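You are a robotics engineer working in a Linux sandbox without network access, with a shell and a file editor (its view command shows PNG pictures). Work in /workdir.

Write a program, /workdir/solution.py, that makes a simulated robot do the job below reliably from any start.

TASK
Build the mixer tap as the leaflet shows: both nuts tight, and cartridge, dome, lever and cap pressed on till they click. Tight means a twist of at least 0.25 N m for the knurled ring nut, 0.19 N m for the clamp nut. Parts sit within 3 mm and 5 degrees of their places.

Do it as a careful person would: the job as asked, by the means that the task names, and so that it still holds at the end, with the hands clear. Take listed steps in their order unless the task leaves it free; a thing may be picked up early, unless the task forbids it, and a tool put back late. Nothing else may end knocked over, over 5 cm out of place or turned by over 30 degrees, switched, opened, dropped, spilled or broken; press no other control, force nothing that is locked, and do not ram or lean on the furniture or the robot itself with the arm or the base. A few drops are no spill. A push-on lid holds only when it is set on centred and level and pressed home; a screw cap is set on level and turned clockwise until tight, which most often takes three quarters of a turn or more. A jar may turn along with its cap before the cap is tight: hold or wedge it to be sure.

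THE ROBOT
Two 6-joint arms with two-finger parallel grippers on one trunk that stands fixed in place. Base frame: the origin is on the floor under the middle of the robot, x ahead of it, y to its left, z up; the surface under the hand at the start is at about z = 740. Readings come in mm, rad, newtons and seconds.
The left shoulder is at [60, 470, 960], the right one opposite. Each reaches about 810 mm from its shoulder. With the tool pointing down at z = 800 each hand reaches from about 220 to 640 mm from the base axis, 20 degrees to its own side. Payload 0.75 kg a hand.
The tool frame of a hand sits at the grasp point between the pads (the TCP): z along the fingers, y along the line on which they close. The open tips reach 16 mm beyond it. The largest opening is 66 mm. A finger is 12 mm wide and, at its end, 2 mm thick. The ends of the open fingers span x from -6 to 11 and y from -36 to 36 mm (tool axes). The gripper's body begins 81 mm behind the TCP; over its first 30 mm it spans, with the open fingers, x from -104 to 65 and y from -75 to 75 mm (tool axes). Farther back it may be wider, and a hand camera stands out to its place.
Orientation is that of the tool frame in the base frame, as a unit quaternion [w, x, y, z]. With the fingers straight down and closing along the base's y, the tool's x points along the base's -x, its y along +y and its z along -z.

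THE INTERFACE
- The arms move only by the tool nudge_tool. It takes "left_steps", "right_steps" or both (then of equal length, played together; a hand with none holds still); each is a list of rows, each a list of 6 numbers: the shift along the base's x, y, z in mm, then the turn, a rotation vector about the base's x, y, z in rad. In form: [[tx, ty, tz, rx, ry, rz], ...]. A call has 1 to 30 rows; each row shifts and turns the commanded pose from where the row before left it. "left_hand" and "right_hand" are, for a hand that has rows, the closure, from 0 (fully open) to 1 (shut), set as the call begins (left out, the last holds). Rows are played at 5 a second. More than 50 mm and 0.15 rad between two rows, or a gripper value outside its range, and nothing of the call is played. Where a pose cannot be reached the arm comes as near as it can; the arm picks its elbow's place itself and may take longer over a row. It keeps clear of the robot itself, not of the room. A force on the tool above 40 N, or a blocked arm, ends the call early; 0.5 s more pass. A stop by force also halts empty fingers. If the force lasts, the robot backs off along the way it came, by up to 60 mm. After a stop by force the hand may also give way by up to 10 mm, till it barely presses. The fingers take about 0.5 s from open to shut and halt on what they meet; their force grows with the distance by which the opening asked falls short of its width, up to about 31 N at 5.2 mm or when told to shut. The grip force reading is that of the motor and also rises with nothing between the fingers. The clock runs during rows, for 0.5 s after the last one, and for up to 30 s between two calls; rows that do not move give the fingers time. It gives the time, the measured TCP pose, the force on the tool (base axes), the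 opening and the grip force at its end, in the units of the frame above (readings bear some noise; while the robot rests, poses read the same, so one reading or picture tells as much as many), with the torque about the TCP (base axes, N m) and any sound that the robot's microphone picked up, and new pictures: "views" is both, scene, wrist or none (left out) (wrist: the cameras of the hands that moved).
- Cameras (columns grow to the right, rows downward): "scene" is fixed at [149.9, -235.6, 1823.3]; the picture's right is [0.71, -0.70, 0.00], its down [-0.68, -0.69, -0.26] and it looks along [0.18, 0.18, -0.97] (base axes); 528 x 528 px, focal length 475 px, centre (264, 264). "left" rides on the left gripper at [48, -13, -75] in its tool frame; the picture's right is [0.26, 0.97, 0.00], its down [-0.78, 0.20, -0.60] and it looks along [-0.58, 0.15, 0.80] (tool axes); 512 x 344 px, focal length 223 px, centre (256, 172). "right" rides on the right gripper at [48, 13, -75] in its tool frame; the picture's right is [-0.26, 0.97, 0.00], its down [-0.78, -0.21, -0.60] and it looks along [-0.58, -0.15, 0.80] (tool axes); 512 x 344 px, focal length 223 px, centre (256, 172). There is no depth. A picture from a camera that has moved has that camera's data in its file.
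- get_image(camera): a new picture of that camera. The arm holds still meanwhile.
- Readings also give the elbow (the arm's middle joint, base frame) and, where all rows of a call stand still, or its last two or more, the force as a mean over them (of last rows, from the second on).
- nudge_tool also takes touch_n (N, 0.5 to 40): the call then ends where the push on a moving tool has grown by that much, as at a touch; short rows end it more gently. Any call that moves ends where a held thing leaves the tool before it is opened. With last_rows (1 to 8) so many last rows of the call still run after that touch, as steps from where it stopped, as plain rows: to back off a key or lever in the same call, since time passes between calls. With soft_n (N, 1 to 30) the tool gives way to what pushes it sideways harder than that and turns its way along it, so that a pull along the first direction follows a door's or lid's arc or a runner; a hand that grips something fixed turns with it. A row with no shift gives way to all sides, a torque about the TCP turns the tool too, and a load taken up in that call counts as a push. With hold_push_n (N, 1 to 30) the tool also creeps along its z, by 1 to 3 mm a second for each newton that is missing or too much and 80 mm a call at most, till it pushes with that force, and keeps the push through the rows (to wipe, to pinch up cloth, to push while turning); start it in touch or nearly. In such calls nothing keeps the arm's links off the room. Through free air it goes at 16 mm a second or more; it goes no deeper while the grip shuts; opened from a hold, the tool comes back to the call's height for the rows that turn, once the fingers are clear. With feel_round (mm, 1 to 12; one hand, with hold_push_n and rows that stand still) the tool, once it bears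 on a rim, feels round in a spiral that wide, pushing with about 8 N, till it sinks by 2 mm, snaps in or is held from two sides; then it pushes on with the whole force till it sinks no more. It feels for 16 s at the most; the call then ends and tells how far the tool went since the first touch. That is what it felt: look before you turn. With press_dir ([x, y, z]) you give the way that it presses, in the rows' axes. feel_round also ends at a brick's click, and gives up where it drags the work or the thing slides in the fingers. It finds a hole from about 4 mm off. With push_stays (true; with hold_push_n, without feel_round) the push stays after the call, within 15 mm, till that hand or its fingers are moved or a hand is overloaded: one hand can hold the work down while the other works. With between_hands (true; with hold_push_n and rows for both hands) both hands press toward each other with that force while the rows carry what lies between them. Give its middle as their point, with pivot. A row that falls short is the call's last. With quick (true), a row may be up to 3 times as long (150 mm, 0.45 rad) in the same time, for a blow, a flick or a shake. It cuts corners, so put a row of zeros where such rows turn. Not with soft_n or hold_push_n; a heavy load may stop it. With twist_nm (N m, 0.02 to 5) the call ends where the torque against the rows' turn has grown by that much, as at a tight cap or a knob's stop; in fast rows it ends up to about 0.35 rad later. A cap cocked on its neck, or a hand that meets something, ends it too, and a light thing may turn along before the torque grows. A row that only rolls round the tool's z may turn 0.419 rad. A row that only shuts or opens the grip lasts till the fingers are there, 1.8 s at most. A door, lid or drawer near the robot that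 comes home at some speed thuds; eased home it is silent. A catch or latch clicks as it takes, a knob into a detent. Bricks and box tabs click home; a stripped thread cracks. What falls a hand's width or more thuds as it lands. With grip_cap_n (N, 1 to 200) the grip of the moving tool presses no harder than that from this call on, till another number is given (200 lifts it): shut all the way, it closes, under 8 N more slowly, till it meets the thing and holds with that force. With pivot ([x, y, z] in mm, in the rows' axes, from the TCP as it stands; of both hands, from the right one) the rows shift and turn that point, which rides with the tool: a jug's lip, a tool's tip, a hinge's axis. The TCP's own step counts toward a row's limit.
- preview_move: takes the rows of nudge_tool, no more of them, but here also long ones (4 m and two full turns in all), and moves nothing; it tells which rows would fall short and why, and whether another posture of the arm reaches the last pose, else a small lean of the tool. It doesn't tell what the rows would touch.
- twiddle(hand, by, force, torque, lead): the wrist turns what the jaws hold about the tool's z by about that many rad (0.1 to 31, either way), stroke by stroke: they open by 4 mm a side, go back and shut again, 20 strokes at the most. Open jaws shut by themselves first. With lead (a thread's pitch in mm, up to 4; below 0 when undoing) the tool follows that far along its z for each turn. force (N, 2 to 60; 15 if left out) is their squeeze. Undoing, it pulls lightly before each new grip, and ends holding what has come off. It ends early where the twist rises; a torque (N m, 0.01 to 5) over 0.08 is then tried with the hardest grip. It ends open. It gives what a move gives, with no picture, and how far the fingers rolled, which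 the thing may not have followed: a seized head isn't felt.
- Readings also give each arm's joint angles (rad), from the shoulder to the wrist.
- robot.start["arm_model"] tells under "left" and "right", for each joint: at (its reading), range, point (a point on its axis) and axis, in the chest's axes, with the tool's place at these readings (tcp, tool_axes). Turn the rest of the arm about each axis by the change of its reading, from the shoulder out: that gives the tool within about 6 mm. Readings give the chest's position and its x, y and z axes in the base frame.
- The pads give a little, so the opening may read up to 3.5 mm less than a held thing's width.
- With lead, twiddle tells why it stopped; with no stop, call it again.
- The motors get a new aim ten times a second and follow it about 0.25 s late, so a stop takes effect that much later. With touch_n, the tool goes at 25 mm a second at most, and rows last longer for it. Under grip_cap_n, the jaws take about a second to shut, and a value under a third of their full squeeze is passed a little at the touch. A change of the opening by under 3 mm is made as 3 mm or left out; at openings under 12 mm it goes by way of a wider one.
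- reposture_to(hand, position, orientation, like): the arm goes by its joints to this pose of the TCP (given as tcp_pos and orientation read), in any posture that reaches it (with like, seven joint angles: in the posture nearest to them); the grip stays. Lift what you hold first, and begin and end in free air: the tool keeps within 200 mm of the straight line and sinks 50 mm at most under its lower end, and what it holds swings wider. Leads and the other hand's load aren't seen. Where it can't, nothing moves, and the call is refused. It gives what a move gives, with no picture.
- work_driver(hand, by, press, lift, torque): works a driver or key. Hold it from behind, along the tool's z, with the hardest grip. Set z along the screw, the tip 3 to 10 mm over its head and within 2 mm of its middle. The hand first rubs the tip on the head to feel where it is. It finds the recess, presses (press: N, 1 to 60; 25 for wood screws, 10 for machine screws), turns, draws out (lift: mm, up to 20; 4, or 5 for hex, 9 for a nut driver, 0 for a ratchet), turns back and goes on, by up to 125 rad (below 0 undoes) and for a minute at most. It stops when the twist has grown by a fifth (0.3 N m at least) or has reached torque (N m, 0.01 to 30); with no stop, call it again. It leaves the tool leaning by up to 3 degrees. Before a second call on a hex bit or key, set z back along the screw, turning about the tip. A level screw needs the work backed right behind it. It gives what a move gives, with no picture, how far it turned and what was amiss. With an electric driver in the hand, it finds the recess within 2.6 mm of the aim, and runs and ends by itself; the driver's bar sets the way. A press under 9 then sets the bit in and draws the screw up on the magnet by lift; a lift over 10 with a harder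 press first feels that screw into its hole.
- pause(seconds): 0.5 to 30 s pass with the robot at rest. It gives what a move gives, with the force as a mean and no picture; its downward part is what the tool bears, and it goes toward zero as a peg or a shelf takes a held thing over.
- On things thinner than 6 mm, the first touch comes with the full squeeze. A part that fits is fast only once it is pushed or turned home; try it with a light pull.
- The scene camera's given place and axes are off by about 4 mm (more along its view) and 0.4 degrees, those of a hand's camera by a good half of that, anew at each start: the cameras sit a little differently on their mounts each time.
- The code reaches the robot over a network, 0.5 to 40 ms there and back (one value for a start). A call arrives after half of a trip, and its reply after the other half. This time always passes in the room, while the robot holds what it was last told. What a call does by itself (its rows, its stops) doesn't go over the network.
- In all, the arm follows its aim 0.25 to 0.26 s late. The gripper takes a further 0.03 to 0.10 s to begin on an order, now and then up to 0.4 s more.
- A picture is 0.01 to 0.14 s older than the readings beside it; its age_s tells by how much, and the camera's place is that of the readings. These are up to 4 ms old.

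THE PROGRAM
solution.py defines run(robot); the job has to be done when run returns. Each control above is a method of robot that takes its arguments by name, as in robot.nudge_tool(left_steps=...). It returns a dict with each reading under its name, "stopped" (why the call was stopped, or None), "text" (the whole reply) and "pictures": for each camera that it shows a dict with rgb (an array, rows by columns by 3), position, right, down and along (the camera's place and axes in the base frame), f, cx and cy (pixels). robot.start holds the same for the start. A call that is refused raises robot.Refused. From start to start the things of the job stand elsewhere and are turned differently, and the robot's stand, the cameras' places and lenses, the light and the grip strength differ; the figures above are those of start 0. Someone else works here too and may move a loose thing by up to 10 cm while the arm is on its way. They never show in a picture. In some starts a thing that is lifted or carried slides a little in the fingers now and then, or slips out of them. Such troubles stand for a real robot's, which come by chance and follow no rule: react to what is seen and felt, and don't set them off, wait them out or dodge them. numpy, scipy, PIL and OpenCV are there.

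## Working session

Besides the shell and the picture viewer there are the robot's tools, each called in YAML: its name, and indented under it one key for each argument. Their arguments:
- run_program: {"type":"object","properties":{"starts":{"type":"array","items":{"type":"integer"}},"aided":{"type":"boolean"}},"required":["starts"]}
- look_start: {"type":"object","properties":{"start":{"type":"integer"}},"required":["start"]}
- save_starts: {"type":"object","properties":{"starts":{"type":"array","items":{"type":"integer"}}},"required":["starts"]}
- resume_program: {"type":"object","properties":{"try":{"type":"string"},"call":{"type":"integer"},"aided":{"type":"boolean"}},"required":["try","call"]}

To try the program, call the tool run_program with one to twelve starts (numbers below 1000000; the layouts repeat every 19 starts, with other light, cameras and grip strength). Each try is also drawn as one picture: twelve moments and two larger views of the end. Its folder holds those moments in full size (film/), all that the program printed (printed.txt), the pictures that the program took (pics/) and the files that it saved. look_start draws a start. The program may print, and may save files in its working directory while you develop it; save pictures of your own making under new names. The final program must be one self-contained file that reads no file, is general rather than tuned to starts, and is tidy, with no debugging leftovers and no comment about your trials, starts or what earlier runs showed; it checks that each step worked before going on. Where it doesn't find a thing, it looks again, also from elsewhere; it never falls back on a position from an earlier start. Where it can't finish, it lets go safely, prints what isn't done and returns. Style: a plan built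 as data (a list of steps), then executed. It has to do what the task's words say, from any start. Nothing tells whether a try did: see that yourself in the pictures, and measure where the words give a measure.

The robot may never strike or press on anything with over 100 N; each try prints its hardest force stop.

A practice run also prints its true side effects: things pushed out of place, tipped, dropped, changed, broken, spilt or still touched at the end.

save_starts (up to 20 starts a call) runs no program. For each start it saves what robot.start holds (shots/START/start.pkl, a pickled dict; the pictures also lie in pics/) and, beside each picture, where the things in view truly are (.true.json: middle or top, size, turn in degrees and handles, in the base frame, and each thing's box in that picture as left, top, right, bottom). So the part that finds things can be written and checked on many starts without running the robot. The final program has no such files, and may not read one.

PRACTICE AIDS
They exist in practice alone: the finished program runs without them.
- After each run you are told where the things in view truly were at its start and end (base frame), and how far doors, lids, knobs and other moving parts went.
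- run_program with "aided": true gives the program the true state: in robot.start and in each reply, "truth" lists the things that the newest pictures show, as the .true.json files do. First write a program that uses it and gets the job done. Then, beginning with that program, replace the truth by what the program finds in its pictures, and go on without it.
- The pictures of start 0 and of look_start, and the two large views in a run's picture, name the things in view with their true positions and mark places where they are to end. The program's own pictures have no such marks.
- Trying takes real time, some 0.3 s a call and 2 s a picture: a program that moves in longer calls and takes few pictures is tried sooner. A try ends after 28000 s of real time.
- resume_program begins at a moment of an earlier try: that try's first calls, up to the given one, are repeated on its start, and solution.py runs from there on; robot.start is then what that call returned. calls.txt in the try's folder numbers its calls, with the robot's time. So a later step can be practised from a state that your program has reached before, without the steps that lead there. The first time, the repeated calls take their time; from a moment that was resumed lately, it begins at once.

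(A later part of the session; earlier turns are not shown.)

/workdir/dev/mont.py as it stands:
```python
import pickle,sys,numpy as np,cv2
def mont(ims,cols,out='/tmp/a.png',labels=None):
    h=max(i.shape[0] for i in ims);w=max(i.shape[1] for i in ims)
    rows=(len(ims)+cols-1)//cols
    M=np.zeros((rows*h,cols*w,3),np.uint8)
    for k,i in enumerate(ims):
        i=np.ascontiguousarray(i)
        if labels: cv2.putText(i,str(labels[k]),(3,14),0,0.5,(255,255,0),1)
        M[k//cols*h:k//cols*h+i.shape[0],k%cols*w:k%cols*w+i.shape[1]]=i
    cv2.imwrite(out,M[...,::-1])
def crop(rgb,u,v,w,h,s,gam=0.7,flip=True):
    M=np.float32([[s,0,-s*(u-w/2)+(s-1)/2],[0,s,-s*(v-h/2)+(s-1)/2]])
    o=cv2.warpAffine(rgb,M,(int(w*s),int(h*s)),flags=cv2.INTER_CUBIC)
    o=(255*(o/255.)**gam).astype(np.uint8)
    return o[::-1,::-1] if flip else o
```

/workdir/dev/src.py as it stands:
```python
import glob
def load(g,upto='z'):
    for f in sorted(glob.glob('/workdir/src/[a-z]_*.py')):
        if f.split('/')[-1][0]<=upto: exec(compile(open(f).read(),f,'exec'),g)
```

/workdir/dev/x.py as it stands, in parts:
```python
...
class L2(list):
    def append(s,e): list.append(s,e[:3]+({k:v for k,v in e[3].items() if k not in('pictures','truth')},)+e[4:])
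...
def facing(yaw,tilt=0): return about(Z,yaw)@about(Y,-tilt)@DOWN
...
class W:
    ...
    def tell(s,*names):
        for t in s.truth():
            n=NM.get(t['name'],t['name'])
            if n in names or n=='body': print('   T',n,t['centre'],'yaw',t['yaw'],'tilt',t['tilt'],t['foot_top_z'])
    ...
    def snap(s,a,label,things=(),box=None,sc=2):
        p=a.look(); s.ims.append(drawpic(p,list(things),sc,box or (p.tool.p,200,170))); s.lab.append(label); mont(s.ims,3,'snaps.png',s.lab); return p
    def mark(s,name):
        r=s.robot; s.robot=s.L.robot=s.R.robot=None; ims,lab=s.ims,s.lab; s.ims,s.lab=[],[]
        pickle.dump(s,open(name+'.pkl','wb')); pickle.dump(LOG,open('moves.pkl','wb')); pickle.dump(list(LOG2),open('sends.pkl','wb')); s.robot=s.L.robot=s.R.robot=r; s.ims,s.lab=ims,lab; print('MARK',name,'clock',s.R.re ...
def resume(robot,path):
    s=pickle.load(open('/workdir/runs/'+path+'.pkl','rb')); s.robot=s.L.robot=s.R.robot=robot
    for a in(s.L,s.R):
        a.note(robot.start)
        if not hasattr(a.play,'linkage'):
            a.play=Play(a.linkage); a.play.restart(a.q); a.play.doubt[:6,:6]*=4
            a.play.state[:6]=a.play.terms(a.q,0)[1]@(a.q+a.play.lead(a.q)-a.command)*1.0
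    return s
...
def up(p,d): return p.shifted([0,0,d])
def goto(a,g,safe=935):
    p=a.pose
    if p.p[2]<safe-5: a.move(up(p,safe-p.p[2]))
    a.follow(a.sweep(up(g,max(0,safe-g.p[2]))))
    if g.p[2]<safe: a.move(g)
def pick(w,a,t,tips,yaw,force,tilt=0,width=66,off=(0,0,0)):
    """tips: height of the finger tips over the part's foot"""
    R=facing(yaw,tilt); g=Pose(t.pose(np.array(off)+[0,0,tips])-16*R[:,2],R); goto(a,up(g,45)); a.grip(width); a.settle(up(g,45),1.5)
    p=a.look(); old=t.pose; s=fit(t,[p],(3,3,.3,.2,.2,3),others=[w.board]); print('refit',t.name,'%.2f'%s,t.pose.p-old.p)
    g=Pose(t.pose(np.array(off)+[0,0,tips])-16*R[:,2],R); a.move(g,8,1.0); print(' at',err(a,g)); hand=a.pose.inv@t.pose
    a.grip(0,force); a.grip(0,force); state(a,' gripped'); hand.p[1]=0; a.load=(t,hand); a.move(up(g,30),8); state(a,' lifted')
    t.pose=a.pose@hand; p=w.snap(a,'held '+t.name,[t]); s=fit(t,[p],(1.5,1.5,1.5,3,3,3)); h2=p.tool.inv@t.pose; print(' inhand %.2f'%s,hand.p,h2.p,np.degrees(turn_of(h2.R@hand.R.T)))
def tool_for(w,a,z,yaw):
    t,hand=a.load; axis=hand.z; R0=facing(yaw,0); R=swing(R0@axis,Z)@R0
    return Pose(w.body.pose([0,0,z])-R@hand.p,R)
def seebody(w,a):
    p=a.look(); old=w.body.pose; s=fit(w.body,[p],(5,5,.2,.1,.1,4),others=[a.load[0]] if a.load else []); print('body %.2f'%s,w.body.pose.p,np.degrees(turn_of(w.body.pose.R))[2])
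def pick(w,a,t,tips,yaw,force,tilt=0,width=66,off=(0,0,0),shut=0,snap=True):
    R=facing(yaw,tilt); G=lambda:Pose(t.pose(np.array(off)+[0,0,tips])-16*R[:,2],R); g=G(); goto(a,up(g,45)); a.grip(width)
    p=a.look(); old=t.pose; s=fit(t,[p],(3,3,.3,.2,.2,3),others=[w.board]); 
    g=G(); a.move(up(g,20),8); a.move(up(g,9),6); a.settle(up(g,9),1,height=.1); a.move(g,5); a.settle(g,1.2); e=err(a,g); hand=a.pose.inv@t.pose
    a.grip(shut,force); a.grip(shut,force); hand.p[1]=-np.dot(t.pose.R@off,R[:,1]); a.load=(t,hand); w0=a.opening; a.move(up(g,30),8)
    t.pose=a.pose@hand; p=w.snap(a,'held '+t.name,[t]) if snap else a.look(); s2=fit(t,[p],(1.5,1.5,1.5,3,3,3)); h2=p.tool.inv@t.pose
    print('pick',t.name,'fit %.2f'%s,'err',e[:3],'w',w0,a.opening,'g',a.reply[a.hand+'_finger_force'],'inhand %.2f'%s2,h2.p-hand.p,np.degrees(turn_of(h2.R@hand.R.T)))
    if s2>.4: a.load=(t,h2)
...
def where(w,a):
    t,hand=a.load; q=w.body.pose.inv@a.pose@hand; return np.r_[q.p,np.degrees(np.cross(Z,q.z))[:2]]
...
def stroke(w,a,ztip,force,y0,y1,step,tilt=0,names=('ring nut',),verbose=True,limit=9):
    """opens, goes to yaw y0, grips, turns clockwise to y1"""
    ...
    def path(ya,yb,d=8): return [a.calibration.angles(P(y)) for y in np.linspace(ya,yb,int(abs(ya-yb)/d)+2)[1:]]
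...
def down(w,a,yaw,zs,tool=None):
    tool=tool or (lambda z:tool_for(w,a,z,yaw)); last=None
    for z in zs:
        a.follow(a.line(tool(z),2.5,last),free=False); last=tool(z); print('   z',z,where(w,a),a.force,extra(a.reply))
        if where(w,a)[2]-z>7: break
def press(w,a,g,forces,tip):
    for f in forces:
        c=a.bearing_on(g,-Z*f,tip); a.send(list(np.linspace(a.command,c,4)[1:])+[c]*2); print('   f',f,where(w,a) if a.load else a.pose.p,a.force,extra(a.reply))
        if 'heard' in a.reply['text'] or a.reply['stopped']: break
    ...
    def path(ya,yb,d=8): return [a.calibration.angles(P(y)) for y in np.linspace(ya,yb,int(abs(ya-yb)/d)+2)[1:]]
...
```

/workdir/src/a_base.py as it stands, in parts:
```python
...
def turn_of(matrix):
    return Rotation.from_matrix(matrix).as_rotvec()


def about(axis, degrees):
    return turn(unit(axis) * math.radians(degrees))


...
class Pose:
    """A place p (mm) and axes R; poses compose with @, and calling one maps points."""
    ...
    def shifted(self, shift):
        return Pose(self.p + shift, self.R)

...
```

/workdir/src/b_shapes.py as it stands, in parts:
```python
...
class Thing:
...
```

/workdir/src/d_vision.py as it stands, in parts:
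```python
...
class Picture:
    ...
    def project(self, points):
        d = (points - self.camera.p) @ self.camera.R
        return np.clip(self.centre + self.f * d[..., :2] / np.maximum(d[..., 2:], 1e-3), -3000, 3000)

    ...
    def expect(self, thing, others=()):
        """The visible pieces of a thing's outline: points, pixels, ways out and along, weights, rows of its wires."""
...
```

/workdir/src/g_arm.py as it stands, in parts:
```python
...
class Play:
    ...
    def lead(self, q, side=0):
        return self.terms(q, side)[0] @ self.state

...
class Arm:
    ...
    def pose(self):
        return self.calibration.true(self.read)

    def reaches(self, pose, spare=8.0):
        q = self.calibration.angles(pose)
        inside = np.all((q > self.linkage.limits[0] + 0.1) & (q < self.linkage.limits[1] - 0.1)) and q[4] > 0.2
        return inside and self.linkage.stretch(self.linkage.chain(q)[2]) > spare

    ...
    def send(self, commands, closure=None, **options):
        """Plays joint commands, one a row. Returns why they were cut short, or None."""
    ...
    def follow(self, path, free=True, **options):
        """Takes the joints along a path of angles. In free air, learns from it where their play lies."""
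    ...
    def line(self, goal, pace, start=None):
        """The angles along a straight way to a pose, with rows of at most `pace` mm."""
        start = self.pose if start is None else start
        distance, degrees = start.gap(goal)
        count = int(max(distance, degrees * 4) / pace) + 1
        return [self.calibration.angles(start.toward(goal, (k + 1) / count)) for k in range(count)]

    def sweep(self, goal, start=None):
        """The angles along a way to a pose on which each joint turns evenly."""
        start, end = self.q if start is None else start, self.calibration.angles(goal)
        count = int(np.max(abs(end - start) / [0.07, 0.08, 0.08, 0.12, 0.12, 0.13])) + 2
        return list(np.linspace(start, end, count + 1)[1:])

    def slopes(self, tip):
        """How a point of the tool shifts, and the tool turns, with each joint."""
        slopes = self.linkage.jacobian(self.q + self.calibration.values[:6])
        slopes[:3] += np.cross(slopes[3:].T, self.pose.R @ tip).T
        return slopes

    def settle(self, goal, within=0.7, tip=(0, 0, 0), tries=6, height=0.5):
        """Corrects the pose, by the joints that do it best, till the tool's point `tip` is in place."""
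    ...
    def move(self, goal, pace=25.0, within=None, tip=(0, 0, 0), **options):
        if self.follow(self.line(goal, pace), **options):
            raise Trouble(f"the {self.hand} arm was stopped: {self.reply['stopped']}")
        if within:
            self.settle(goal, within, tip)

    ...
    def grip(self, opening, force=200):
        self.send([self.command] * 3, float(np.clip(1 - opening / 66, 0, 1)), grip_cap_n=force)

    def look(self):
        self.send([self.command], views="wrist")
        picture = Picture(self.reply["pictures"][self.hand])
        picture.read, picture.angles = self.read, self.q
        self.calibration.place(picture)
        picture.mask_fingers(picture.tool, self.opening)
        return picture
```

resume_program:
  try: "026_start12"
  call: 658
  aided: true

```text
start 12: the program ran to its end; ended at 1102 s after 62 calls; force stops 0; side effects: mt nut is still touched; picture: runs/027_start12/film.png
truly, at the start (base frame, mm): base seal middle [366.0, 26.0, 765.0], turned -90.0 degrees; base ring middle [466.0, 26.0, 762.0], turned -90.0 degrees; slide ring middle [366.0, 111.0, 766.0], turned -90.0 degrees; swivel spout middle [478.0, -300.0, 787.0], turned 0.0 degrees; slide ring middle [466.0, 111.0, 766.0], turned -90.0 degrees; limiter ring middle [322.0, -157.0, 760.0], turned 12.0 degrees; knurled ring nut middle [381.0, 223.0, 762.0], turned 35.0 degrees; tap cartridge middle [324.0, -92.0, 773.0], turned 84.0 degrees; clamp nut middle [499.0, 184.0, 766.0], turned 157.0 degrees; dome cover middle [411.0, -289.0, 772.0], turned -90.0 degrees; mixer lever middle [348.0, -333.0, 769.0], turned 0.0 degrees; lever cap middle [411.0, -369.0, 761.0], turned -90.0 degrees; tap body middle [441.0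, -99.0, 820.0], turned -90.0 degrees; tap parts board middle [416.0, -99.0, 760.0], turned -90.0 degrees; leaflet middle [670.0, -122.0, 873.0], turned -84.0 degrees; fudge box middle [446.0, -512.0, 749.0], turned -3.0 degrees
truly, at the end (base frame, mm): base seal middle [437.0, -102.0, 772.0], turned -40.0 degrees; base ring middle [437.0, -102.0, 781.0], turned -100.0 degrees; slide ring middle [437.0, -103.0, 790.0], turned -72.0 degrees; swivel spout middle [377.0, -163.0, 825.0], turned -45.0 degrees; slide ring middle [437.0, -102.0, 853.0], turned -123.0 degrees; limiter ring middle [322.0, -157.0, 760.0], turned 12.0 degrees; knurled ring nut middle [437.0, -102.0, 863.0], turned 114.0 degrees; tap cartridge middle [437.0, -102.0, 888.0], turned 167.0 degrees; clamp nut middle [437.0, -102.0, 883.0], turned -122.0 degrees; dome cover middle [411.0, -289.0, 772.0], turned -90.0 degrees; mixer lever middle [348.0, -333.0, 769.0], turned 0.0 degrees; lever cap middle [411.0, -369.0, 761.0], turned -90.0 degrees; tap body middle [437.0, -102.0, 820.0], turned -86.0 degrees; tap parts board middle [416.0, -99.0, 760.0], turned -90.0 degrees; leaflet middle [670.0, -122.0, 873.0], turned -84.0 degrees; cup divider middle [443.0, 534.0, 806.0], turned -90.0 degrees
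screw err [ 2.31 -0.12  2.84] [-0.2   1.84  1.85] w 48.3 turned 269 [ -3.4  -3.5 -12.8] [0.09, -0.22, 0.07] 
   T clamp nut [437.0, -102.0, 886.0] yaw -32.0 tilt 0 [876.0, 897.0]
   T body [437.0, -102.0, 820.0] yaw -86.0 tilt 0 [756.0, 884.0]
screw err [-0.45  0.38 -1.91] [-0.06 -0.4  -3.25] w 48.0 turned 270 [10.8 11.4 -0.8] [-0.11, 0.17, 0.07] 
   T clamp nut [437.0, -102.0, 885.0] yaw 59.0 tilt 0 [875.0, 896.0]
   T body [437.0, -102.0, 820.0] yaw -86.0 tilt 0 [756.0, 884.0]
screw err [-1.36  0.09 -0.9 ] [-0.31 -0.92 -2.03] w 47.7 turned 270 [-7.1 -6.4 -2.1] [0.22, -0.15, 0.12] 
   T clamp nut [437.0, -102.0, 884.0] yaw 151.0 tilt 0 [873.0, 894.0]
   T body [437.0, -102.0, 820.0] yaw -86.0 tilt 0 [756.0, 884.0]
screw err [-0.18  0.06  0.88] [ 0.   -0.13 -0.25] w 48.0 turned 268 [-1.1  0.5  4.2] [0.2, 0.18, 0.38] 
   T clamp nut [437.0, -102.0, 883.0] yaw -116.0 tilt 0 [872.0, 893.0]
   T body [437.0, -102.0, 820.0] yaw -86.0 tilt 0 [756.0, 884.0]
screw err [-0.33  0.17  0.76] [-0.92  0.67  1.15] w 47.4 turned 9 [-8.4 -6.2  1.6] [0.13, -0.39, -0.36] stopped in row 3 (right hand): the torque grew by the amount asked; the commanded pose is now the measured one
   T clamp nut [437.0, -102.0, 883.0] yaw -121.0 tilt 0 [872.0, 893.0]
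   T body [437.0, -102.0, 820.0] yaw -85.0 tilt 0 [756.0, 884.0]
MARK m19 clock 1086.4
q5 -116.4 lead 2.24 [-0.52, 0.45, -0.14] 47.4 
q5 -116.3 lead 4.15 [-0.45, 0.42, 0.16] 47.4 
q5 -115.4 lead 5.29 [-0.34, 0.31, 0.37] 47.4 
q5 -114.5 lead 6.40 [-0.22, 0.29, 0.59] 47.4 
   T clamp nut [437.0, -102.0, 883.0] yaw -122.0 tilt 0 [872.0, 893.0]
   T body [437.0, -102.0, 820.0] yaw -86.0 tilt 0 [756.0, 884.0]
q5 -113.4 lead 7.24 [-0.09, 0.21, 0.74] 47.4 
q5 -112.1 lead 7.98 [-0.1, 0.21, 0.83] 47.4 
q5 -110.3 lead 8.19 [-0.11, 0.14, 0.88] 47.7 
q5 -107.8 lead 7.69 [-0.12, -0.13, 0.8] 47.7 
   T clamp nut [437.0, -102.0, 883.0] yaw -122.0 tilt 0 [872.0, 893.0]
   T body [437.0, -102.0, 820.0] yaw -86.0 tilt 0 [756.0, 884.0]
q5 -105.5 lead 7.35 [-0.11, -0.03, 0.76] 48.0 
q5 -101.0 lead 4.82 [-0.09, -0.11, 0.36] 47.7 
q5 -99.0 lead 4.83 [-0.26, 0.21, 0.39] 47.4 
q5 -97.6 lead 5.48 [-0.1, -0.04, 0.46] 47.1 
   T clamp nut [437.0, -102.0, 883.0] yaw -122.0 tilt 0 [872.0, 893.0]
   T body [437.0, -102.0, 820.0] yaw -86.0 tilt 0 [756.0, 884.0]
```

```bash
cd /workdir
cat >> dev/x.py <<'EOF'
def relax(w,a): a.send([a.q+a.play.lead(a.q)]*3)
def leave(w,a,rise=70,width=66):
    relax(w,a); t,hand=a.load; t.pose=a.pose@hand; a.grip(width); a.load=None; a.follow(a.line(up(a.pose,rise),10))
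def above(w,a,z,yaw):
    goto(a,tool_for(w,a,z+12,yaw),safe=960); g=tool_for(w,a,z,yaw); a.move(g,5); a.settle(g,.7,a.load[1].p,height=.25); print('   over',where(w,a))
EOF
cat > solution.py <<'EOF'
import sys; sys.path.insert(0,'/workdir/dev')
from x import *
def run(robot):
    w=resume(robot,'027_start12/m19'); a=w.R; L=w.L; T=w.T
    leave(w,a); seebody(w,a)
    pick(w,a,T['limiter ring'],2,60,200); above(w,a,172,45); down(w,a,45,(160,150,146,142,138,134)); w.snap(a,'lim'); leave(w,a,width=50); w.tell('limiter ring'); w.mark('m20')
    pick(w,a,T['dome'],12,45,200); above(w,a,172,45); w.mark('m21'); down(w,a,45,(160,146,138,130,124,120,116,112)); w.tell('dome')
    press(w,a,a.pose,(5,10,15,20,25,30),a.load[1].p); w.snap(a,'dome'); w.tell('dome'); w.mark('m22')
EOF
grep -n "1086.4" runs/027_start12/calls.txt
```

```text
704:704 1086.4 s nudge_tool
705:705 1086.4 s get_image
```

resume_program:
  try: "027_start12"
  call: 704
  aided: true

```text
start 12: the program ran to its end; ended at 1192 s after 81 calls; force stops 0; side effects: mt dome is still touched; picture: runs/028_start12/film.png
truly, at the start (base frame, mm): base seal middle [366.0, 26.0, 765.0], turned -90.0 degrees; base ring middle [466.0, 26.0, 762.0], turned -90.0 degrees; slide ring middle [366.0, 111.0, 766.0], turned -90.0 degrees; swivel spout middle [478.0, -300.0, 787.0], turned 0.0 degrees; slide ring middle [466.0, 111.0, 766.0], turned -90.0 degrees; limiter ring middle [322.0, -157.0, 760.0], turned 12.0 degrees; knurled ring nut middle [381.0, 223.0, 762.0], turned 35.0 degrees; tap cartridge middle [324.0, -92.0, 773.0], turned 84.0 degrees; clamp nut middle [499.0, 184.0, 766.0], turned 157.0 degrees; dome cover middle [411.0, -289.0, 772.0], turned -90.0 degrees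; mixer lever middle [348.0, -333.0, 769.0], turned 0.0 degrees; lever cap middle [411.0, -369.0, 761.0], turned -90.0 degrees; tap body middle [441.0, -99.0, 820.0], turned -90.0 degrees; tap parts board middle [416.0, -99.0, 760.0], turned -90.0 degrees; leaflet middle [670.0, -122.0, 873.0], turned -84.0 degrees; fudge box middle [446.0, -512.0, 749.0], turned -3.0 degrees
truly, at the end (base frame, mm): base ring middle [437.0, -102.0, 781.0], turned -100.0 degrees; slide ring middle [437.0, -103.0, 790.0], turned -65.0 degrees; swivel spout middle [392.0, -175.0, 825.0], turned -32.0 degrees; slide ring middle [437.0, -102.0, 853.0], turned -109.0 degrees; limiter ring middle [438.0, -102.0, 897.0], turned -3.0 degrees; knurled ring nut middle [437.0, -102.0, 863.0], turned 121.0 degrees; tap cartridge middle [437.0, -102.0, 888.0], turned 168.0 degrees; clamp nut middle [437.0, -102.0, 883.0], turned -121.0 degrees; dome cover middle [437.0, -102.0, 886.0], turned -90.0 degrees; mixer lever middle [348.0, -333.0, 769.0], turned 0.0 degrees; lever cap middle [411.0, -369.0, 761.0], turned -90.0 degrees; tap body middle [437.0, -102.0, 820.0], turned -85.0 degrees; tap parts board middle [416.0, -99.0, 760.0], turned -90.0 degrees; leaflet middle [670.0, -122.0, 873.0], turned -84.0 degrees; cup divider middle [443.0, 534.0, 806.0], turned -90.0 degrees; glass peg middle [601.0, 517.0, 815.0], turned -90.0 degrees
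body 0.47 [ 437.13 -102.22  756.35] 4.53821234104666
pick limiter ring fit 0.72 err [-0.34  0.45 -0.51] w 30.6 30.6 g 32.7 inhand 0.78 [ 0.44 -0.41 -0.23] [-0.14 -2.11 -0.03]
   over [  0.19   0.11 170.99  -0.36   0.35]
   z 160 [  1.39  -1.75 160.4   -0.12   0.3 ] [12.5 11.5  2.4] 
   z 150 [  0.98  -0.69 151.11  -0.07   0.55] [2.  1.6 3.3] 
   z 146 [  1.35   0.9  149.47   0.21   0.4 ] [10.6 10.6  1.4] 
   z 142 [  1.18  -0.24 146.2   -0.12   0.3 ] [12.2 10.2  1.5] 
   z 138 [  0.79  -0.34 138.79  -0.19   0.52] [0.6 0.5 3.4] 
   z 134 [  0.75   0.09 137.85   0.17   0.51] [10.9 10.6  2.2] 
   T limiter ring [437.0, -102.0, 897.0] yaw -3.0 tilt 0 [893.0, 901.0]
   T body [437.0, -102.0, 820.0] yaw -85.0 tilt 0 [756.0, 884.0]
MARK m20 clock 1139.7
pick dome fit 0.75 err [-0.53 -0.44  0.07] w 54.9 54.9 g 32.9 inhand 0.62 [-0.31 -0.46 -0.23] [ 0.37 -0.45  0.01]
   over [ -0.32  -0.78 169.76   0.05   1.24]
MARK m21 clock 1172.6
   z 160 [  0.61  -0.45 160.14  -0.15   0.36] [13.6 12.3  2.3] 
   z 146 [ -0.3    0.1  146.2    0.17   0.45] [-1.1 -1.   3. ] 
   z 138 [ -0.03   0.23 139.14  -0.08   0.49] [1.5 2.2 3.3] 
   z 130 [  0.28  -0.54 131.91  -0.16   0.35] [2.2 1.4 3.7] 
   z 124 [  0.12  -0.3  125.19   0.31   0.36] [2.6 0.9 4.6] 
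   z 120 [  0.12  -0.45 119.5   -0.09   0.48] [2.1 1.9 3.5] 
   z 116 [  1.05  -0.11 116.79  -0.09   0.48] [0.5 1.7 3.5] 
   z 112 [  0.86  -0.17 115.03   0.04   0.04] [4.8 3.9 9.9] 
   T dome [437.0, -102.0, 887.0] yaw -90.0 tilt 0 [871.0, 903.0]
   T body [437.0, -102.0, 820.0] yaw -85.0 tilt 0 [756.0, 884.0]
   f 5 [  1.13   0.02 115.14   0.07  -0.06] [-3.  -2.5  6.6] 
   f 10 [  1.32  -0.09 115.03   0.07  -0.07] [ 2.8  2.9 13.9] 
   f 15 [  1.16  -0.3  115.02   0.04   0.04] [-4.3 -3.3 14.5] 
   f 20 [  1.45  -0.43 114.92   0.04   0.04] [-7.4 -6.1 18.4] 
   f 25 [  1.13  -0.63 113.6   -0.03   0.26] [-1.7 -1.7 23.8] heard: snap
   T dome [437.0, -102.0, 886.0] yaw -90.0 tilt 0 [870.0, 902.0]
   T body [437.0, -102.0, 820.0] yaw -85.0 tilt 0 [756.0, 884.0]
MARK m22 clock 1192.3
```

```bash
cd /workdir; cat > solution.py <<'EOF'
import sys; sys.path.insert(0,'/workdir/dev')
from x import *
def run(robot):
    w=resume(robot,'028_start12/m22'); a=w.R; L=w.L; T=w.T
    leave(w,a); seebody(w,a)
    pick(w,a,T['lever'],5,90,200); print(a.load[1].R); above(w,a,174,0); w.snap(a,'lever'); w.mark('m23'); down(w,a,0,(168,164,160,156,152,148,144)); w.tell('lever')
    press(w,a,a.pose,(5,10,15,20,25,30),a.load[1].p); w.snap(a,'lever'); leave(w,a); w.tell('lever'); w.mark('m24')
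    pick(w,a,T['cap'],3,45,200,width=45); above(w,a,185,45); w.snap(a,'cap');w.mark('m25'); down(w,a,45,(180,176,172,168,164)); w.tell('cap')
    press(w,a,a.pose,(5,10,15,20,25,30),a.load[1].p); w.snap(a,'cap'); leave(w,a); w.tell('cap','lever'); w.mark('m26')
EOF
grep -n "1192.3" runs/028_start12/calls.txt
```

```text
784:784 1192.3 s nudge_tool
```

resume_program:
  try: "028_start12"
  call: 784
  aided: true

```text
start 12: the program ran to its end; ended at 1292 s after 75 calls; force stops 0; side effects: none; picture: runs/029_start12/film.png
truly, at the start (base frame, mm): base seal middle [366.0, 26.0, 765.0], turned -90.0 degrees; base ring middle [466.0, 26.0, 762.0], turned -90.0 degrees; slide ring middle [366.0, 111.0, 766.0], turned -90.0 degrees; swivel spout middle [478.0, -300.0, 787.0], turned 0.0 degrees; slide ring middle [466.0, 111.0, 766.0], turned -90.0 degrees; limiter ring middle [322.0, -157.0, 760.0], turned 12.0 degrees; knurled ring nut middle [381.0, 223.0, 762.0], turned 35.0 degrees; tap cartridge middle [324.0, -92.0, 773.0], turned 84.0 degrees; clamp nut middle [499.0, 184.0, 766.0], turned 157.0 degrees; dome cover middle [411.0, -289.0, 772.0], turned -90.0 degrees; mixer lever middle [348.0, -333.0, 769.0], turned 0.0 degrees; lever cap middle [411.0, -369.0, 761.0], turned -90.0 degrees; tap body middle [441.0, -99.0, 820.0], turned -90.0 degrees; tap parts board middle [416.0, -99.0, 760.0], turned -90.0 degrees; leaflet middle [670.0, -122.0, 873.0], turned -84.0 degrees; fudge box middle [446.0, -512.0, 749.0], turned -3.0 degrees
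truly, at the end (base frame, mm): base seal middle [437.0, -102.0, 772.0], turned -40.0 degrees; base ring middle [437.0, -102.0, 781.0], turned -100.0 degrees; slide ring middle [437.0, -102.0, 790.0], turned -65.0 degrees; swivel spout middle [390.0, -173.0, 825.0], turned -33.0 degrees; slide ring middle [437.0, -101.0, 853.0], turned -111.0 degrees; knurled ring nut middle [437.0, -102.0, 863.0], turned 121.0 degrees; dome cover middle [437.0, -102.0, 886.0], turned -90.0 degrees; mixer lever middle [394.0, -101.0, 921.0], turned -91.0 degrees; lever cap middle [438.0, -102.0, 935.0], turned -90.0 degrees; tap body middle [437.0, -102.0, 820.0], turned -85.0 degrees; tap parts board middle [416.0, -99.0, 760.0], turned -90.0 degrees; leaflet middle [670.0, -122.0, 873.0], turned -84.0 degrees; cup divider middle [443.0, 534.0, 806.0], turned -90.0 degrees; glass peg middle [601.0, 517.0, 815.0], turned -90.0 degrees; glass peg middle [601.0, 565.0, 815.0], turned -90.0 degrees
38.05 -102.52  756.43] 4.700737377739803
pick lever fit 0.52 err [ 0.97 -0.11  3.03] w 43.5 43.5 g 33.4 inhand 0.62 [ 0.47 -0.13 -1.06] [ 0.57 -0.11  0.67]
[[-1.   -0.01 -0.  ]
 [-0.01  1.    0.01]
 [ 0.    0.01 -1.  ]]
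   over [  0.34  -0.21 173.47   0.42   0.69]
MARK m23 clock 1223.6
   z 168 [  0.35  -0.12 167.72   0.16   0.38] [1.5 2.  2.8] 
   z 164 [ -0.67  -0.12 163.81   0.05   0.4 ] [2.1 1.  2.9] 
   z 160 [ -0.5    0.18 158.98  -0.06   0.52] [2.  2.7 2.5] 
   z 156 [ -0.81   0.06 155.18  -0.06   0.52] [3.1 3.8 2. ] 
   z 152 [ -0.17   0.67 153.5    0.03   0.28] [0.7 0.  7.2] 
   z 148 [ -0.15   0.67 153.44   0.26   0.26] [ 5.2  6.3 14. ] 
   z 144 [  0.29   0.83 153.22   0.67  -0.24] [ 3.4  4.2 16.1] 
   T lever [394.0, -101.0, 922.0] yaw -91.0 tilt 1 [908.0, 936.0]
   T body [437.0, -102.0, 820.0] yaw -85.0 tilt 0 [756.0, 884.0]
   f 5 [  0.15   0.84 153.22   0.68  -0.13] [ 3.8  5.8 13.3] 
   f 10 [  0.26   0.78 153.24   0.79  -0.15] [ 2.5  2.5 15.7] 
   f 15 [  0.18   0.74 153.22   0.67  -0.24] [ 1.4  1.6 18.8] 
   f 20 [ -0.08   0.48 152.02   0.68  -0.13] [ 2.3  2.5 22.8] heard: snap
   T lever [394.0, -101.0, 921.0] yaw -91.0 tilt 0 [908.0, 935.0]
   T body [437.0, -102.0, 820.0] yaw -85.0 tilt 0 [756.0, 884.0]
MARK m24 clock 1243.6
pick cap fit 0.66 err [-0.5  -0.35 -0.9 ] w 22.8 22.8 g 33.2 inhand 0.74 [-0.49 -0.65  0.98] [-0.39  1.08  0.  ]
   over [  0.2   -0.35 183.16   0.05   0.91]
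MARK m25 clock 1271.8
   z 180 [ -0.62  -0.07 179.39   0.12   0.69] [13.  13.1  2.7] 
   z 176 [  0.64   0.04 173.15  -0.07   0.51] [-7.6 -8.3 -1.6] 
   z 172 [  0.62   0.11 172.99   0.11   0.33] [12.6 12.7  2.1] 
   z 168 [  1.18   0.38 171.95   0.35  -0.08] [-0.9 -1.2  7.3] heard: snap
   z 164 [  1.21   0.29 171.96   0.38  -0.19] [ 1.4  1.8 12.7] 
   T cap [437.0, -102.0, 935.0] yaw -90.0 tilt 1 [929.0, 941.0]
   T body [437.0, -102.0, 820.0] yaw -85.0 tilt 0 [756.0, 884.0]
   f 5 [  1.3    0.59 171.93   0.67  -0.34] [-0.6 -0.2  6.3] 
   f 10 [  1.28   0.41 171.97   0.46  -0.05] [-7.5 -7.2  6.7] 
   f 15 [  1.52   0.4  171.88   0.49  -0.16] [ 5.1  5.1 18.7] 
   f 20 [  1.62   0.39 171.98   0.49  -0.16] [-6.3 -6.1 15.8] 
   f 25 [  1.69   0.35 171.92   0.67  -0.34] [-8.1 -9.4 19.1] 
   f 30 [  1.65   0.34 172.01   0.64  -0.23] [-5.5 -6.4 24. ] 
   T lever [394.0, -101.0, 921.0] yaw -91.0 tilt 0 [908.0, 935.0]
   T cap [438.0, -102.0, 935.0] yaw -90.0 tilt 0 [930.0, 941.0]
   T body [437.0, -102.0, 820.0] yaw -85.0 tilt 0 [756.0, 884.0]
MARK m26 clock 1292.4
```

```bash
cd /workdir
cat dev/lib0.py | head -40; cat dev/mont.py; ls runs/004_start14 runs/005_start7 runs/009*
```

```text
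import numpy as np, os, sys, time, pickle
from scipy.spatial.transform import Rotation as Rot
np.set_printoptions(precision=1,suppress=True,linewidth=200)
def R_of(q): return Rot.from_quat([q[1],q[2],q[3],q[0]]).as_matrix()
def rot(v): return Rot.from_rotvec(v).as_matrix()
def rvec(R): return Rot.from_matrix(R).as_rotvec()
def Rz(d): return rot([0,0,np.radians(d)])
def Ry(d): return rot([0,np.radians(d),0])
def Rx(d): return rot([np.radians(d),0,0])
D=np.diag([-1.,1,-1])
SH={'left':np.array([60,470,960.]),'right':np.array([60,-470,960.])}
CAM={'left':np.array([48,-13,-75.]),'right':np.array([48,13,-75.])}
def ori(yaw,tilt=0): return Rz(yaw)@Ry(-tilt)@D
def reach(h,p,R): return np.linalg.norm(np.array(p)-200*R[:,2]-SH[h])
def az(h,p): return np.degrees(np.arctan2(p[1]-SH[h][1],p[0]-SH[h][0]))
class B:
    def __init__(s,robot):
        s.r=robot; st=s.last=robot.start
        s.cmd={h:[np.array(st[h+'_tcp_pos']),R_of(st[h+'_orientation'])] for h in('left','right')}
        s.log=[]; s.truth={}
        s.note(st,'start')
    def note(s,r,tag):
        s.last=r
        for t in r.get('truth',[]) or []:
            if 'centre' in t:
                n=t['name']
                s.truth[n]=t
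        if r.get('pictures'): s.log.append((tag,{k:v for k,v in r.items()}))
        return r
    def save(s): pickle.dump(s.log,open('log.pkl','wb'))
    def pose(s,h): return np.array(s.last[h+'_tcp_pos']),R_of(s.last[h+'_orientation'])
    def go(s,h,p,R=None,views='none',tag='',v=40,quiet=False,hold=2,**kw):
        p0,R0=s.cmd[h]; p=np.array(p,float); R=R0 if R is None else R
        if reach(h,p,R)>601: print('UNREACHABLE',h,p,reach(h,p,R)); return None
        rv=rvec(R@R0.T)
        n=int(max(1,np.ceil(np.linalg.norm(p-p0)/v),np.ceil(np.linalg.norm(rv)/0.13)))
        rows=[list((p-p0)/n)+list(rv/n)]*n+[[0]*6]*hold
        while len(rows)>30:
            s.r.nudge_tool(**{h+'_steps':rows[:20]},**kw); rows=rows[20:]
        r=s.r.nudge_tool(**{h+'_steps':rows},views=views,**kw)
import pickle,sys,numpy as np,cv2
def mont(ims,cols,out='/tmp/a.png',labels=None):
    h=max(i.shape[0] for i in ims);w=max(i.shape[1] for i in ims)
    rows=(len(ims)+cols-1)//cols
    M=np.zeros((rows*h,cols*w,3),np.uint8)
    for k,i in enumerate(ims):
        i=np.ascontiguousarray(i)
        if labels: cv2.putText(i,str(labels[k]),(3,14),0,0.5,(255,255,0),1)
        M[k//cols*h:k//cols*h+i.shape[0],k%cols*w:k%cols*w+i.shape[1]]=i
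    cv2.imwrite(out,M[...,::-1])
def crop(rgb,u,v,w,h,s,gam=0.7,flip=True):
    M=np.float32([[s,0,-s*(u-w/2)+(s-1)/2],[0,s,-s*(v-h/2)+(s-1)/2]])
    o=cv2.warpAffine(rgb,M,(int(w*s),int(h*s)),flags=cv2.INTER_CUBIC)
    o=(255*(o/255.)**gam).astype(np.uint8)
    return o[::-1,::-1] if flip else o
runs/004_start14:
calls.txt
film
film.png
log.pkl
pics
printed.txt
solution.py

runs/005_start7:
calls.txt
film
film.png
log.pkl
pics
printed.txt
solution.py

runs/009_start7:
calls.txt
d.pkl
film
film.png
pics
printed.txt
solution.py
```

View /workdir/runs/029_start12/film.png

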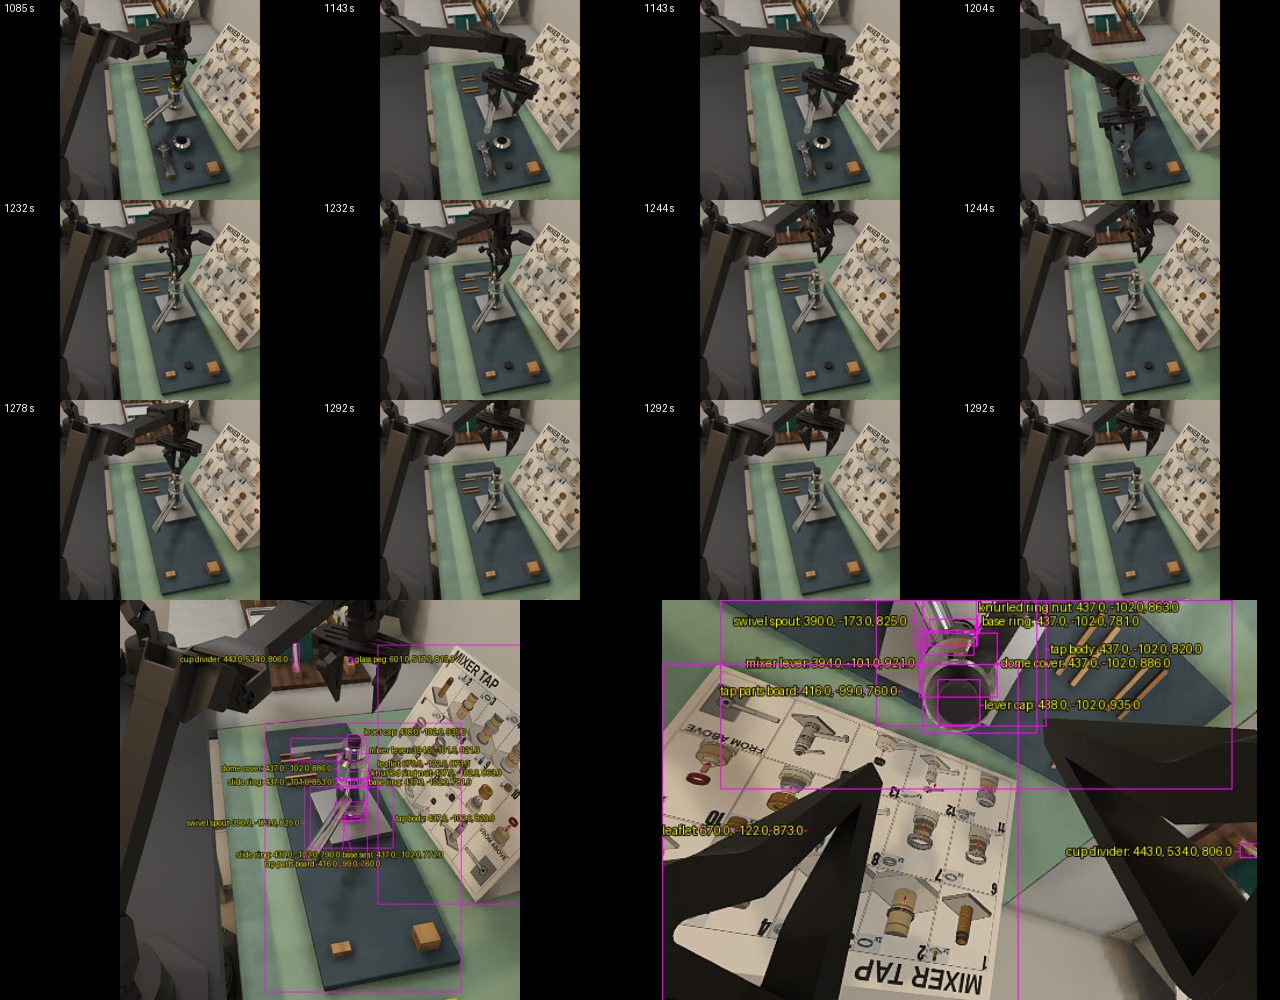

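```bash
cd /workdir; tail -n 25 dev/lib0.py; ls runs/029_start12/film runs/016_start12/film; python3 - <<'EOF'
import sys; sys.path.insert(0,'dev')
from mont import *
import glob
fs=sorted(glob.glob('runs/029_start12/film/*'))+sorted(glob.glob('runs/016_start12/film/*'))
ims=[cv2.imread(f)[...,::-1] for f in fs if f.endswith(('png','jpg'))]
print([i.shape for i in ims][:3],len(ims))
sel=[ims[k] for k in (0,3,6,8)]
mont([(255*(i[:340,100:450]/255.)**.55).astype(np.uint8).repeat(2,0).repeat(2,1)[:560] for i in sel],2,'/tmp/a.png')
EOF
```

```text
        s.cmd[h]=[p,R]; s.note(r,tag)
        ex=[l for l in r['text'].split('\n') if not l.startswith(('clock','left_','right_','chest','left joints','right joints'))]
        if not quiet or ex: print('go',tag,h,p.round(),'err',np.array(r[h+'_tcp_pos'])-p,np.degrees(rvec(R_of(r[h+'_orientation'])@R.T)),'F',r[h+'_wrist_force'],'w',r[h+'_gripper_width'],r['stopped'] or '',' '.join(ex)[:400])
        return r
    def pic(s,c,tag=''):
        r=s.r.get_image(camera=c); 
        s.log.append((tag,{**s.last,**r})); return r
BOX=np.array([[-32,32,-77,77,-200,-72],[-118,-30,-32,32,-160,-78],[25,68,-32,32,-110,-60],[-28,24,31,62,-75,-28],[-28,24,-62,-31,-75,-28],[-18,12,31,50,-28,-5],[-18,12,-50,-31,-28,-5],[-10,6,31,42,-5,17],[-10,6,-42,-31,-5,17]],float)
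def clear(p,R,X):
    L=(X-p)@R; d=np.maximum(np.maximum(BOX[:,None,0::2]-L,L-BOX[:,None,1::2]),0)
    return np.linalg.norm(d,axis=2).min()
def cloud(truth):
    X=[]
    for t in truth:
        if 'centre' not in t or 'size' not in t or 'board' in t['name']: continue
        c=np.array(t['centre']); 
        if t['name']=='tap body':
            X+=[[c[0]+22*np.cos(a),c[1]+22*np.sin(a),z] for a in np.arange(0,6.3,.5) for z in np.arange(760,885,8)]
        elif t['name']=='leaflet':
            Z=Rz(t['yaw']+90)
            X+=[c+Z@[-96+135*s,y,-132+265*s] for s in np.linspace(0,1,25) for y in np.linspace(-210,210,30)]
        else:
            Z=Rz(t['yaw']); s=t['size']; z=t['foot_top_z'][1]
            X+=[[*(c+Z@[a*s[0]/2,b*s[1]/2,0])[:2],z] for a in np.linspace(-.8,.8,5) for b in np.linspace(-.9,.9,9)]
    return np.array(X)
runs/016_start12/film:
00_118s.png
01_131s.png
02_148s.png
03_165s.png
04_187s.png
05_209s.png
06_232s.png
07_252s.png
08_281s.png
09_309s.png
10_329s.png
11_342s.png

runs/029_start12/film:
00_1085s.png
01_1143s.png
02_1143s.png
03_1204s.png
04_1232s.png
05_1232s.png
06_1244s.png
07_1244s.png
08_1278s.png
09_1292s.png
10_1292s.png
11_1292s.png
[(400, 640, 3), (400, 640, 3), (400, 640, 3)] 24
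```

View /tmp/a.png

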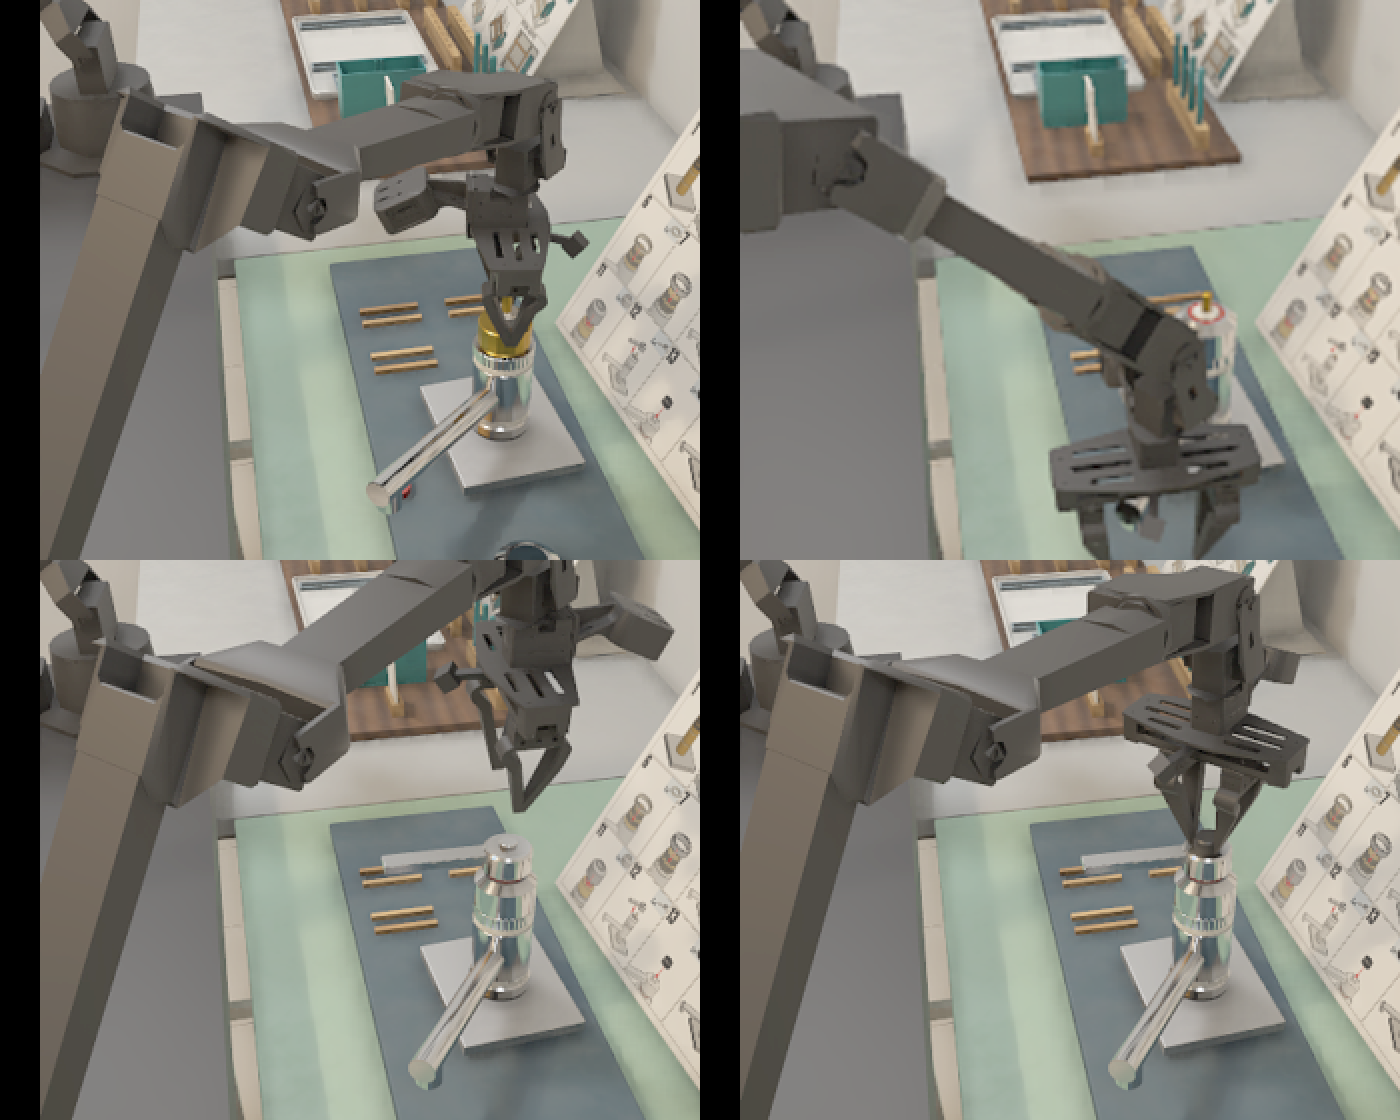

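```bash
cd /workdir; export OMP_NUM_THREADS=1 OPENBLAS_NUM_THREADS=1; cat dev/tr.py; cat > dev/b0.py <<'EOF'
import sys; sys.path.insert(0,'/workdir/dev')
from x import *
import tr
def scan(thing,pictures,shifts,blur,every=1):
    scores=np.zeros(len(shifts))
    for p in pictures:
        points,_,normals,_,weights,rows=(v[::every] for v in p.expect(thing))
        rise=p.rise(p.slopes(blur),p.project(points+shifts[:,None]),normals,thing.shape.wires[rows,12:15])
        scores+=np.clip(rise*8*blur,0,1)@weights
    return scores
def find_board(pics):
    shifts=np.array(list(itertools.product(np.arange(-200,201,8),np.arange(-280,281,10),[0])),float)
    best=[]
    for yaw in range(-30,31,3):
        b=Thing('board',BOARD,Pose([430,0,756],about(Z,yaw))); s=scan(b,pics,shifts,2.0,5); best.append((s.max(),b.pose.shifted(shifts[s.argmax()])))
    s,pose=max(best,key=lambda e:e[0]); b=Thing('board',BOARD,pose)
    return b,fit(b,pics,ON_A_SURFACE,(8,5,3,2))
if __name__=='__main__':
  for s in range(19):
    st=pickle.load(open(f'/workdir/shots/{s}/start.pkl','rb')); t0=time.process_time()
    b,g=find_board([Picture(st['pictures']['scene'])]); T=[t for t in tr.load(s) if t['name']=='tap body'][0]
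    print(s,'%.2f'%g,b.pose.p-np.array(T['centre'])+[25,0,64],np.degrees(turn_of(b.pose.R))[2].round(1),'%.1f'%(time.process_time()-t0))
EOF
python3 dev/b0.py
```

```text
import json,sys,glob,numpy as np,pickle
def load(s):
    T={}
    for c in ['scene','left','right']:
        for t in json.load(open(f'/workdir/shots/{s}/pics/000_{c}.true.json'))['things']:
            T[(t['name'],tuple(t.get('centre',t.get('top',[0]))))]=t
    return list(T.values())
if __name__=='__main__':
    A={}
    for s in range(19):
        T=load(s)
        b=[t for t in T if t['name']=='tap body'][0]
        for t in T:
            A.setdefault(t['name'],[]).append((s,t,b))
    for n,L in A.items():
        print(n,len(L),L[0][1].get('size'), set(k for _,t,_ in L for k in t)-{'name','centre','size','yaw','tilt','foot_top_z','box'})
        if n in('tap body',):
            print('  ',' '.join('%d:(%d,%d,%d y%d)'%(s,*t['centre'],t['yaw']) for s,t,b in L))
        elif n in ('base ring','base seal','slide ring','swivel spout','limiter ring','knurled ring nut','tap cartridge','clamp nut','dome cover','mixer lever','lever cap','leaflet','tap parts board','fudge box'):
            print('  ',' '.join('%d:(%d,%d,%d y%d t%d)'%(s,t['centre'][0]-b['centre'][0],t['centre'][1]-b['centre'][1],t['centre'][2],t['yaw'],t['tilt']) for s,t,b in L))
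0 0.59 [ 1.22 -0.8   0.13] 0.2 1.7
1 0.59 [ 6.9   3.05 -0.14] 0.1 1.7
2 0.72 [ 1.36  9.62 -0.07] -0.0 1.5
3 0.67 [ 8.01 -6.88 -0.19] -0.4 1.9
4 0.58 [ 0.9   3.56 -0.53] 0.1 1.6
5 0.60 [-7.07 -4.22 -0.08] -0.2 1.5
6 0.72 [10.7  -3.6   0.17] 0.2 2.1
7 0.48 [ -9.94 -10.34  -0.07] -0.2 1.9
8 0.66 [ 5.13 13.58  0.13] 0.2 2.2
9 0.60 [4.11 1.27 0.1 ] 0.4 1.6
10 0.64 [-13.9   -0.43  -0.06] 0.1 1.5
11 0.57 [  3.23 -10.58  -0.1 ] 0.2 1.8
12 0.35 [ 0.61 10.24  0.24] -0.4 1.8
13 0.72 [5.51 5.58 0.12] -0.2 1.6
14 0.62 [7.61 4.23 0.15] 0.2 2.0
15 0.68 [6.1  5.03 0.21] -0.2 2.2
16 0.68 [-3.85  2.83 -0.11] -0.4 1.7
17 0.61 [ 0.75 -0.26  0.08] -0.0 1.5
18 0.50 [4.85 0.69 0.16] 0.0 1.5
```

```bash
cd /workdir; cat > solution.py <<'EOF'
import sys; sys.path.insert(0,'/workdir/dev')
from x import *
from b0 import find_board
def run(robot):
    w=W(robot); out={'start':robot.start,'pics':{},'truth':[]}
    board,g=find_board([Picture(robot.start['pictures']['scene'])])
    for a,sg in((w.L,1),(w.R,-1)): a.follow(a.sweep(Pose([250,450*sg,1050],DOWN)))
    r=robot.get_image(camera='scene'); out['scene']=r['pictures']['scene']; out['truth']+=r['truth']+robot.start['truth']
    for a,sg in((w.L,1),(w.R,-1)):
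        pics=out['pics'][a.hand]=[]
        for x,y,yaw,tilt in ((0,170,0,-10),(0,320,40,-10),(-30,290,90,-10),(120,250,-10,0),(-130,290,0,-25),(0,200,-90,-10),(-120,90,-60,-20),(25,0,-45,0),(-60,-100,-70,10)):
            for tilt in range(tilt,45,5):
                R=facing(yaw*sg,tilt); ray=R@about(Y,-20)@Z; aim=board.pose([x,y*sg,0])
                pose=Pose(aim-ray*260/-ray[2]-R@[48,0,-75],R)
                if a.reaches(pose,15) and pose.p[2]>925 and pose.p[0]<board.pose.p[0]+95: break
            else: continue
            a.follow(a.sweep(pose)); a.look(); pics.append(a.reply); out['truth']+=a.reply['truth']
        a.follow(a.sweep(Pose([250,450*sg,1050],DOWN)))
    pickle.dump(out,open('survey.pkl','wb')); print([len(v) for v in out['pics'].values()])
EOF
```

```text
(no output)
```

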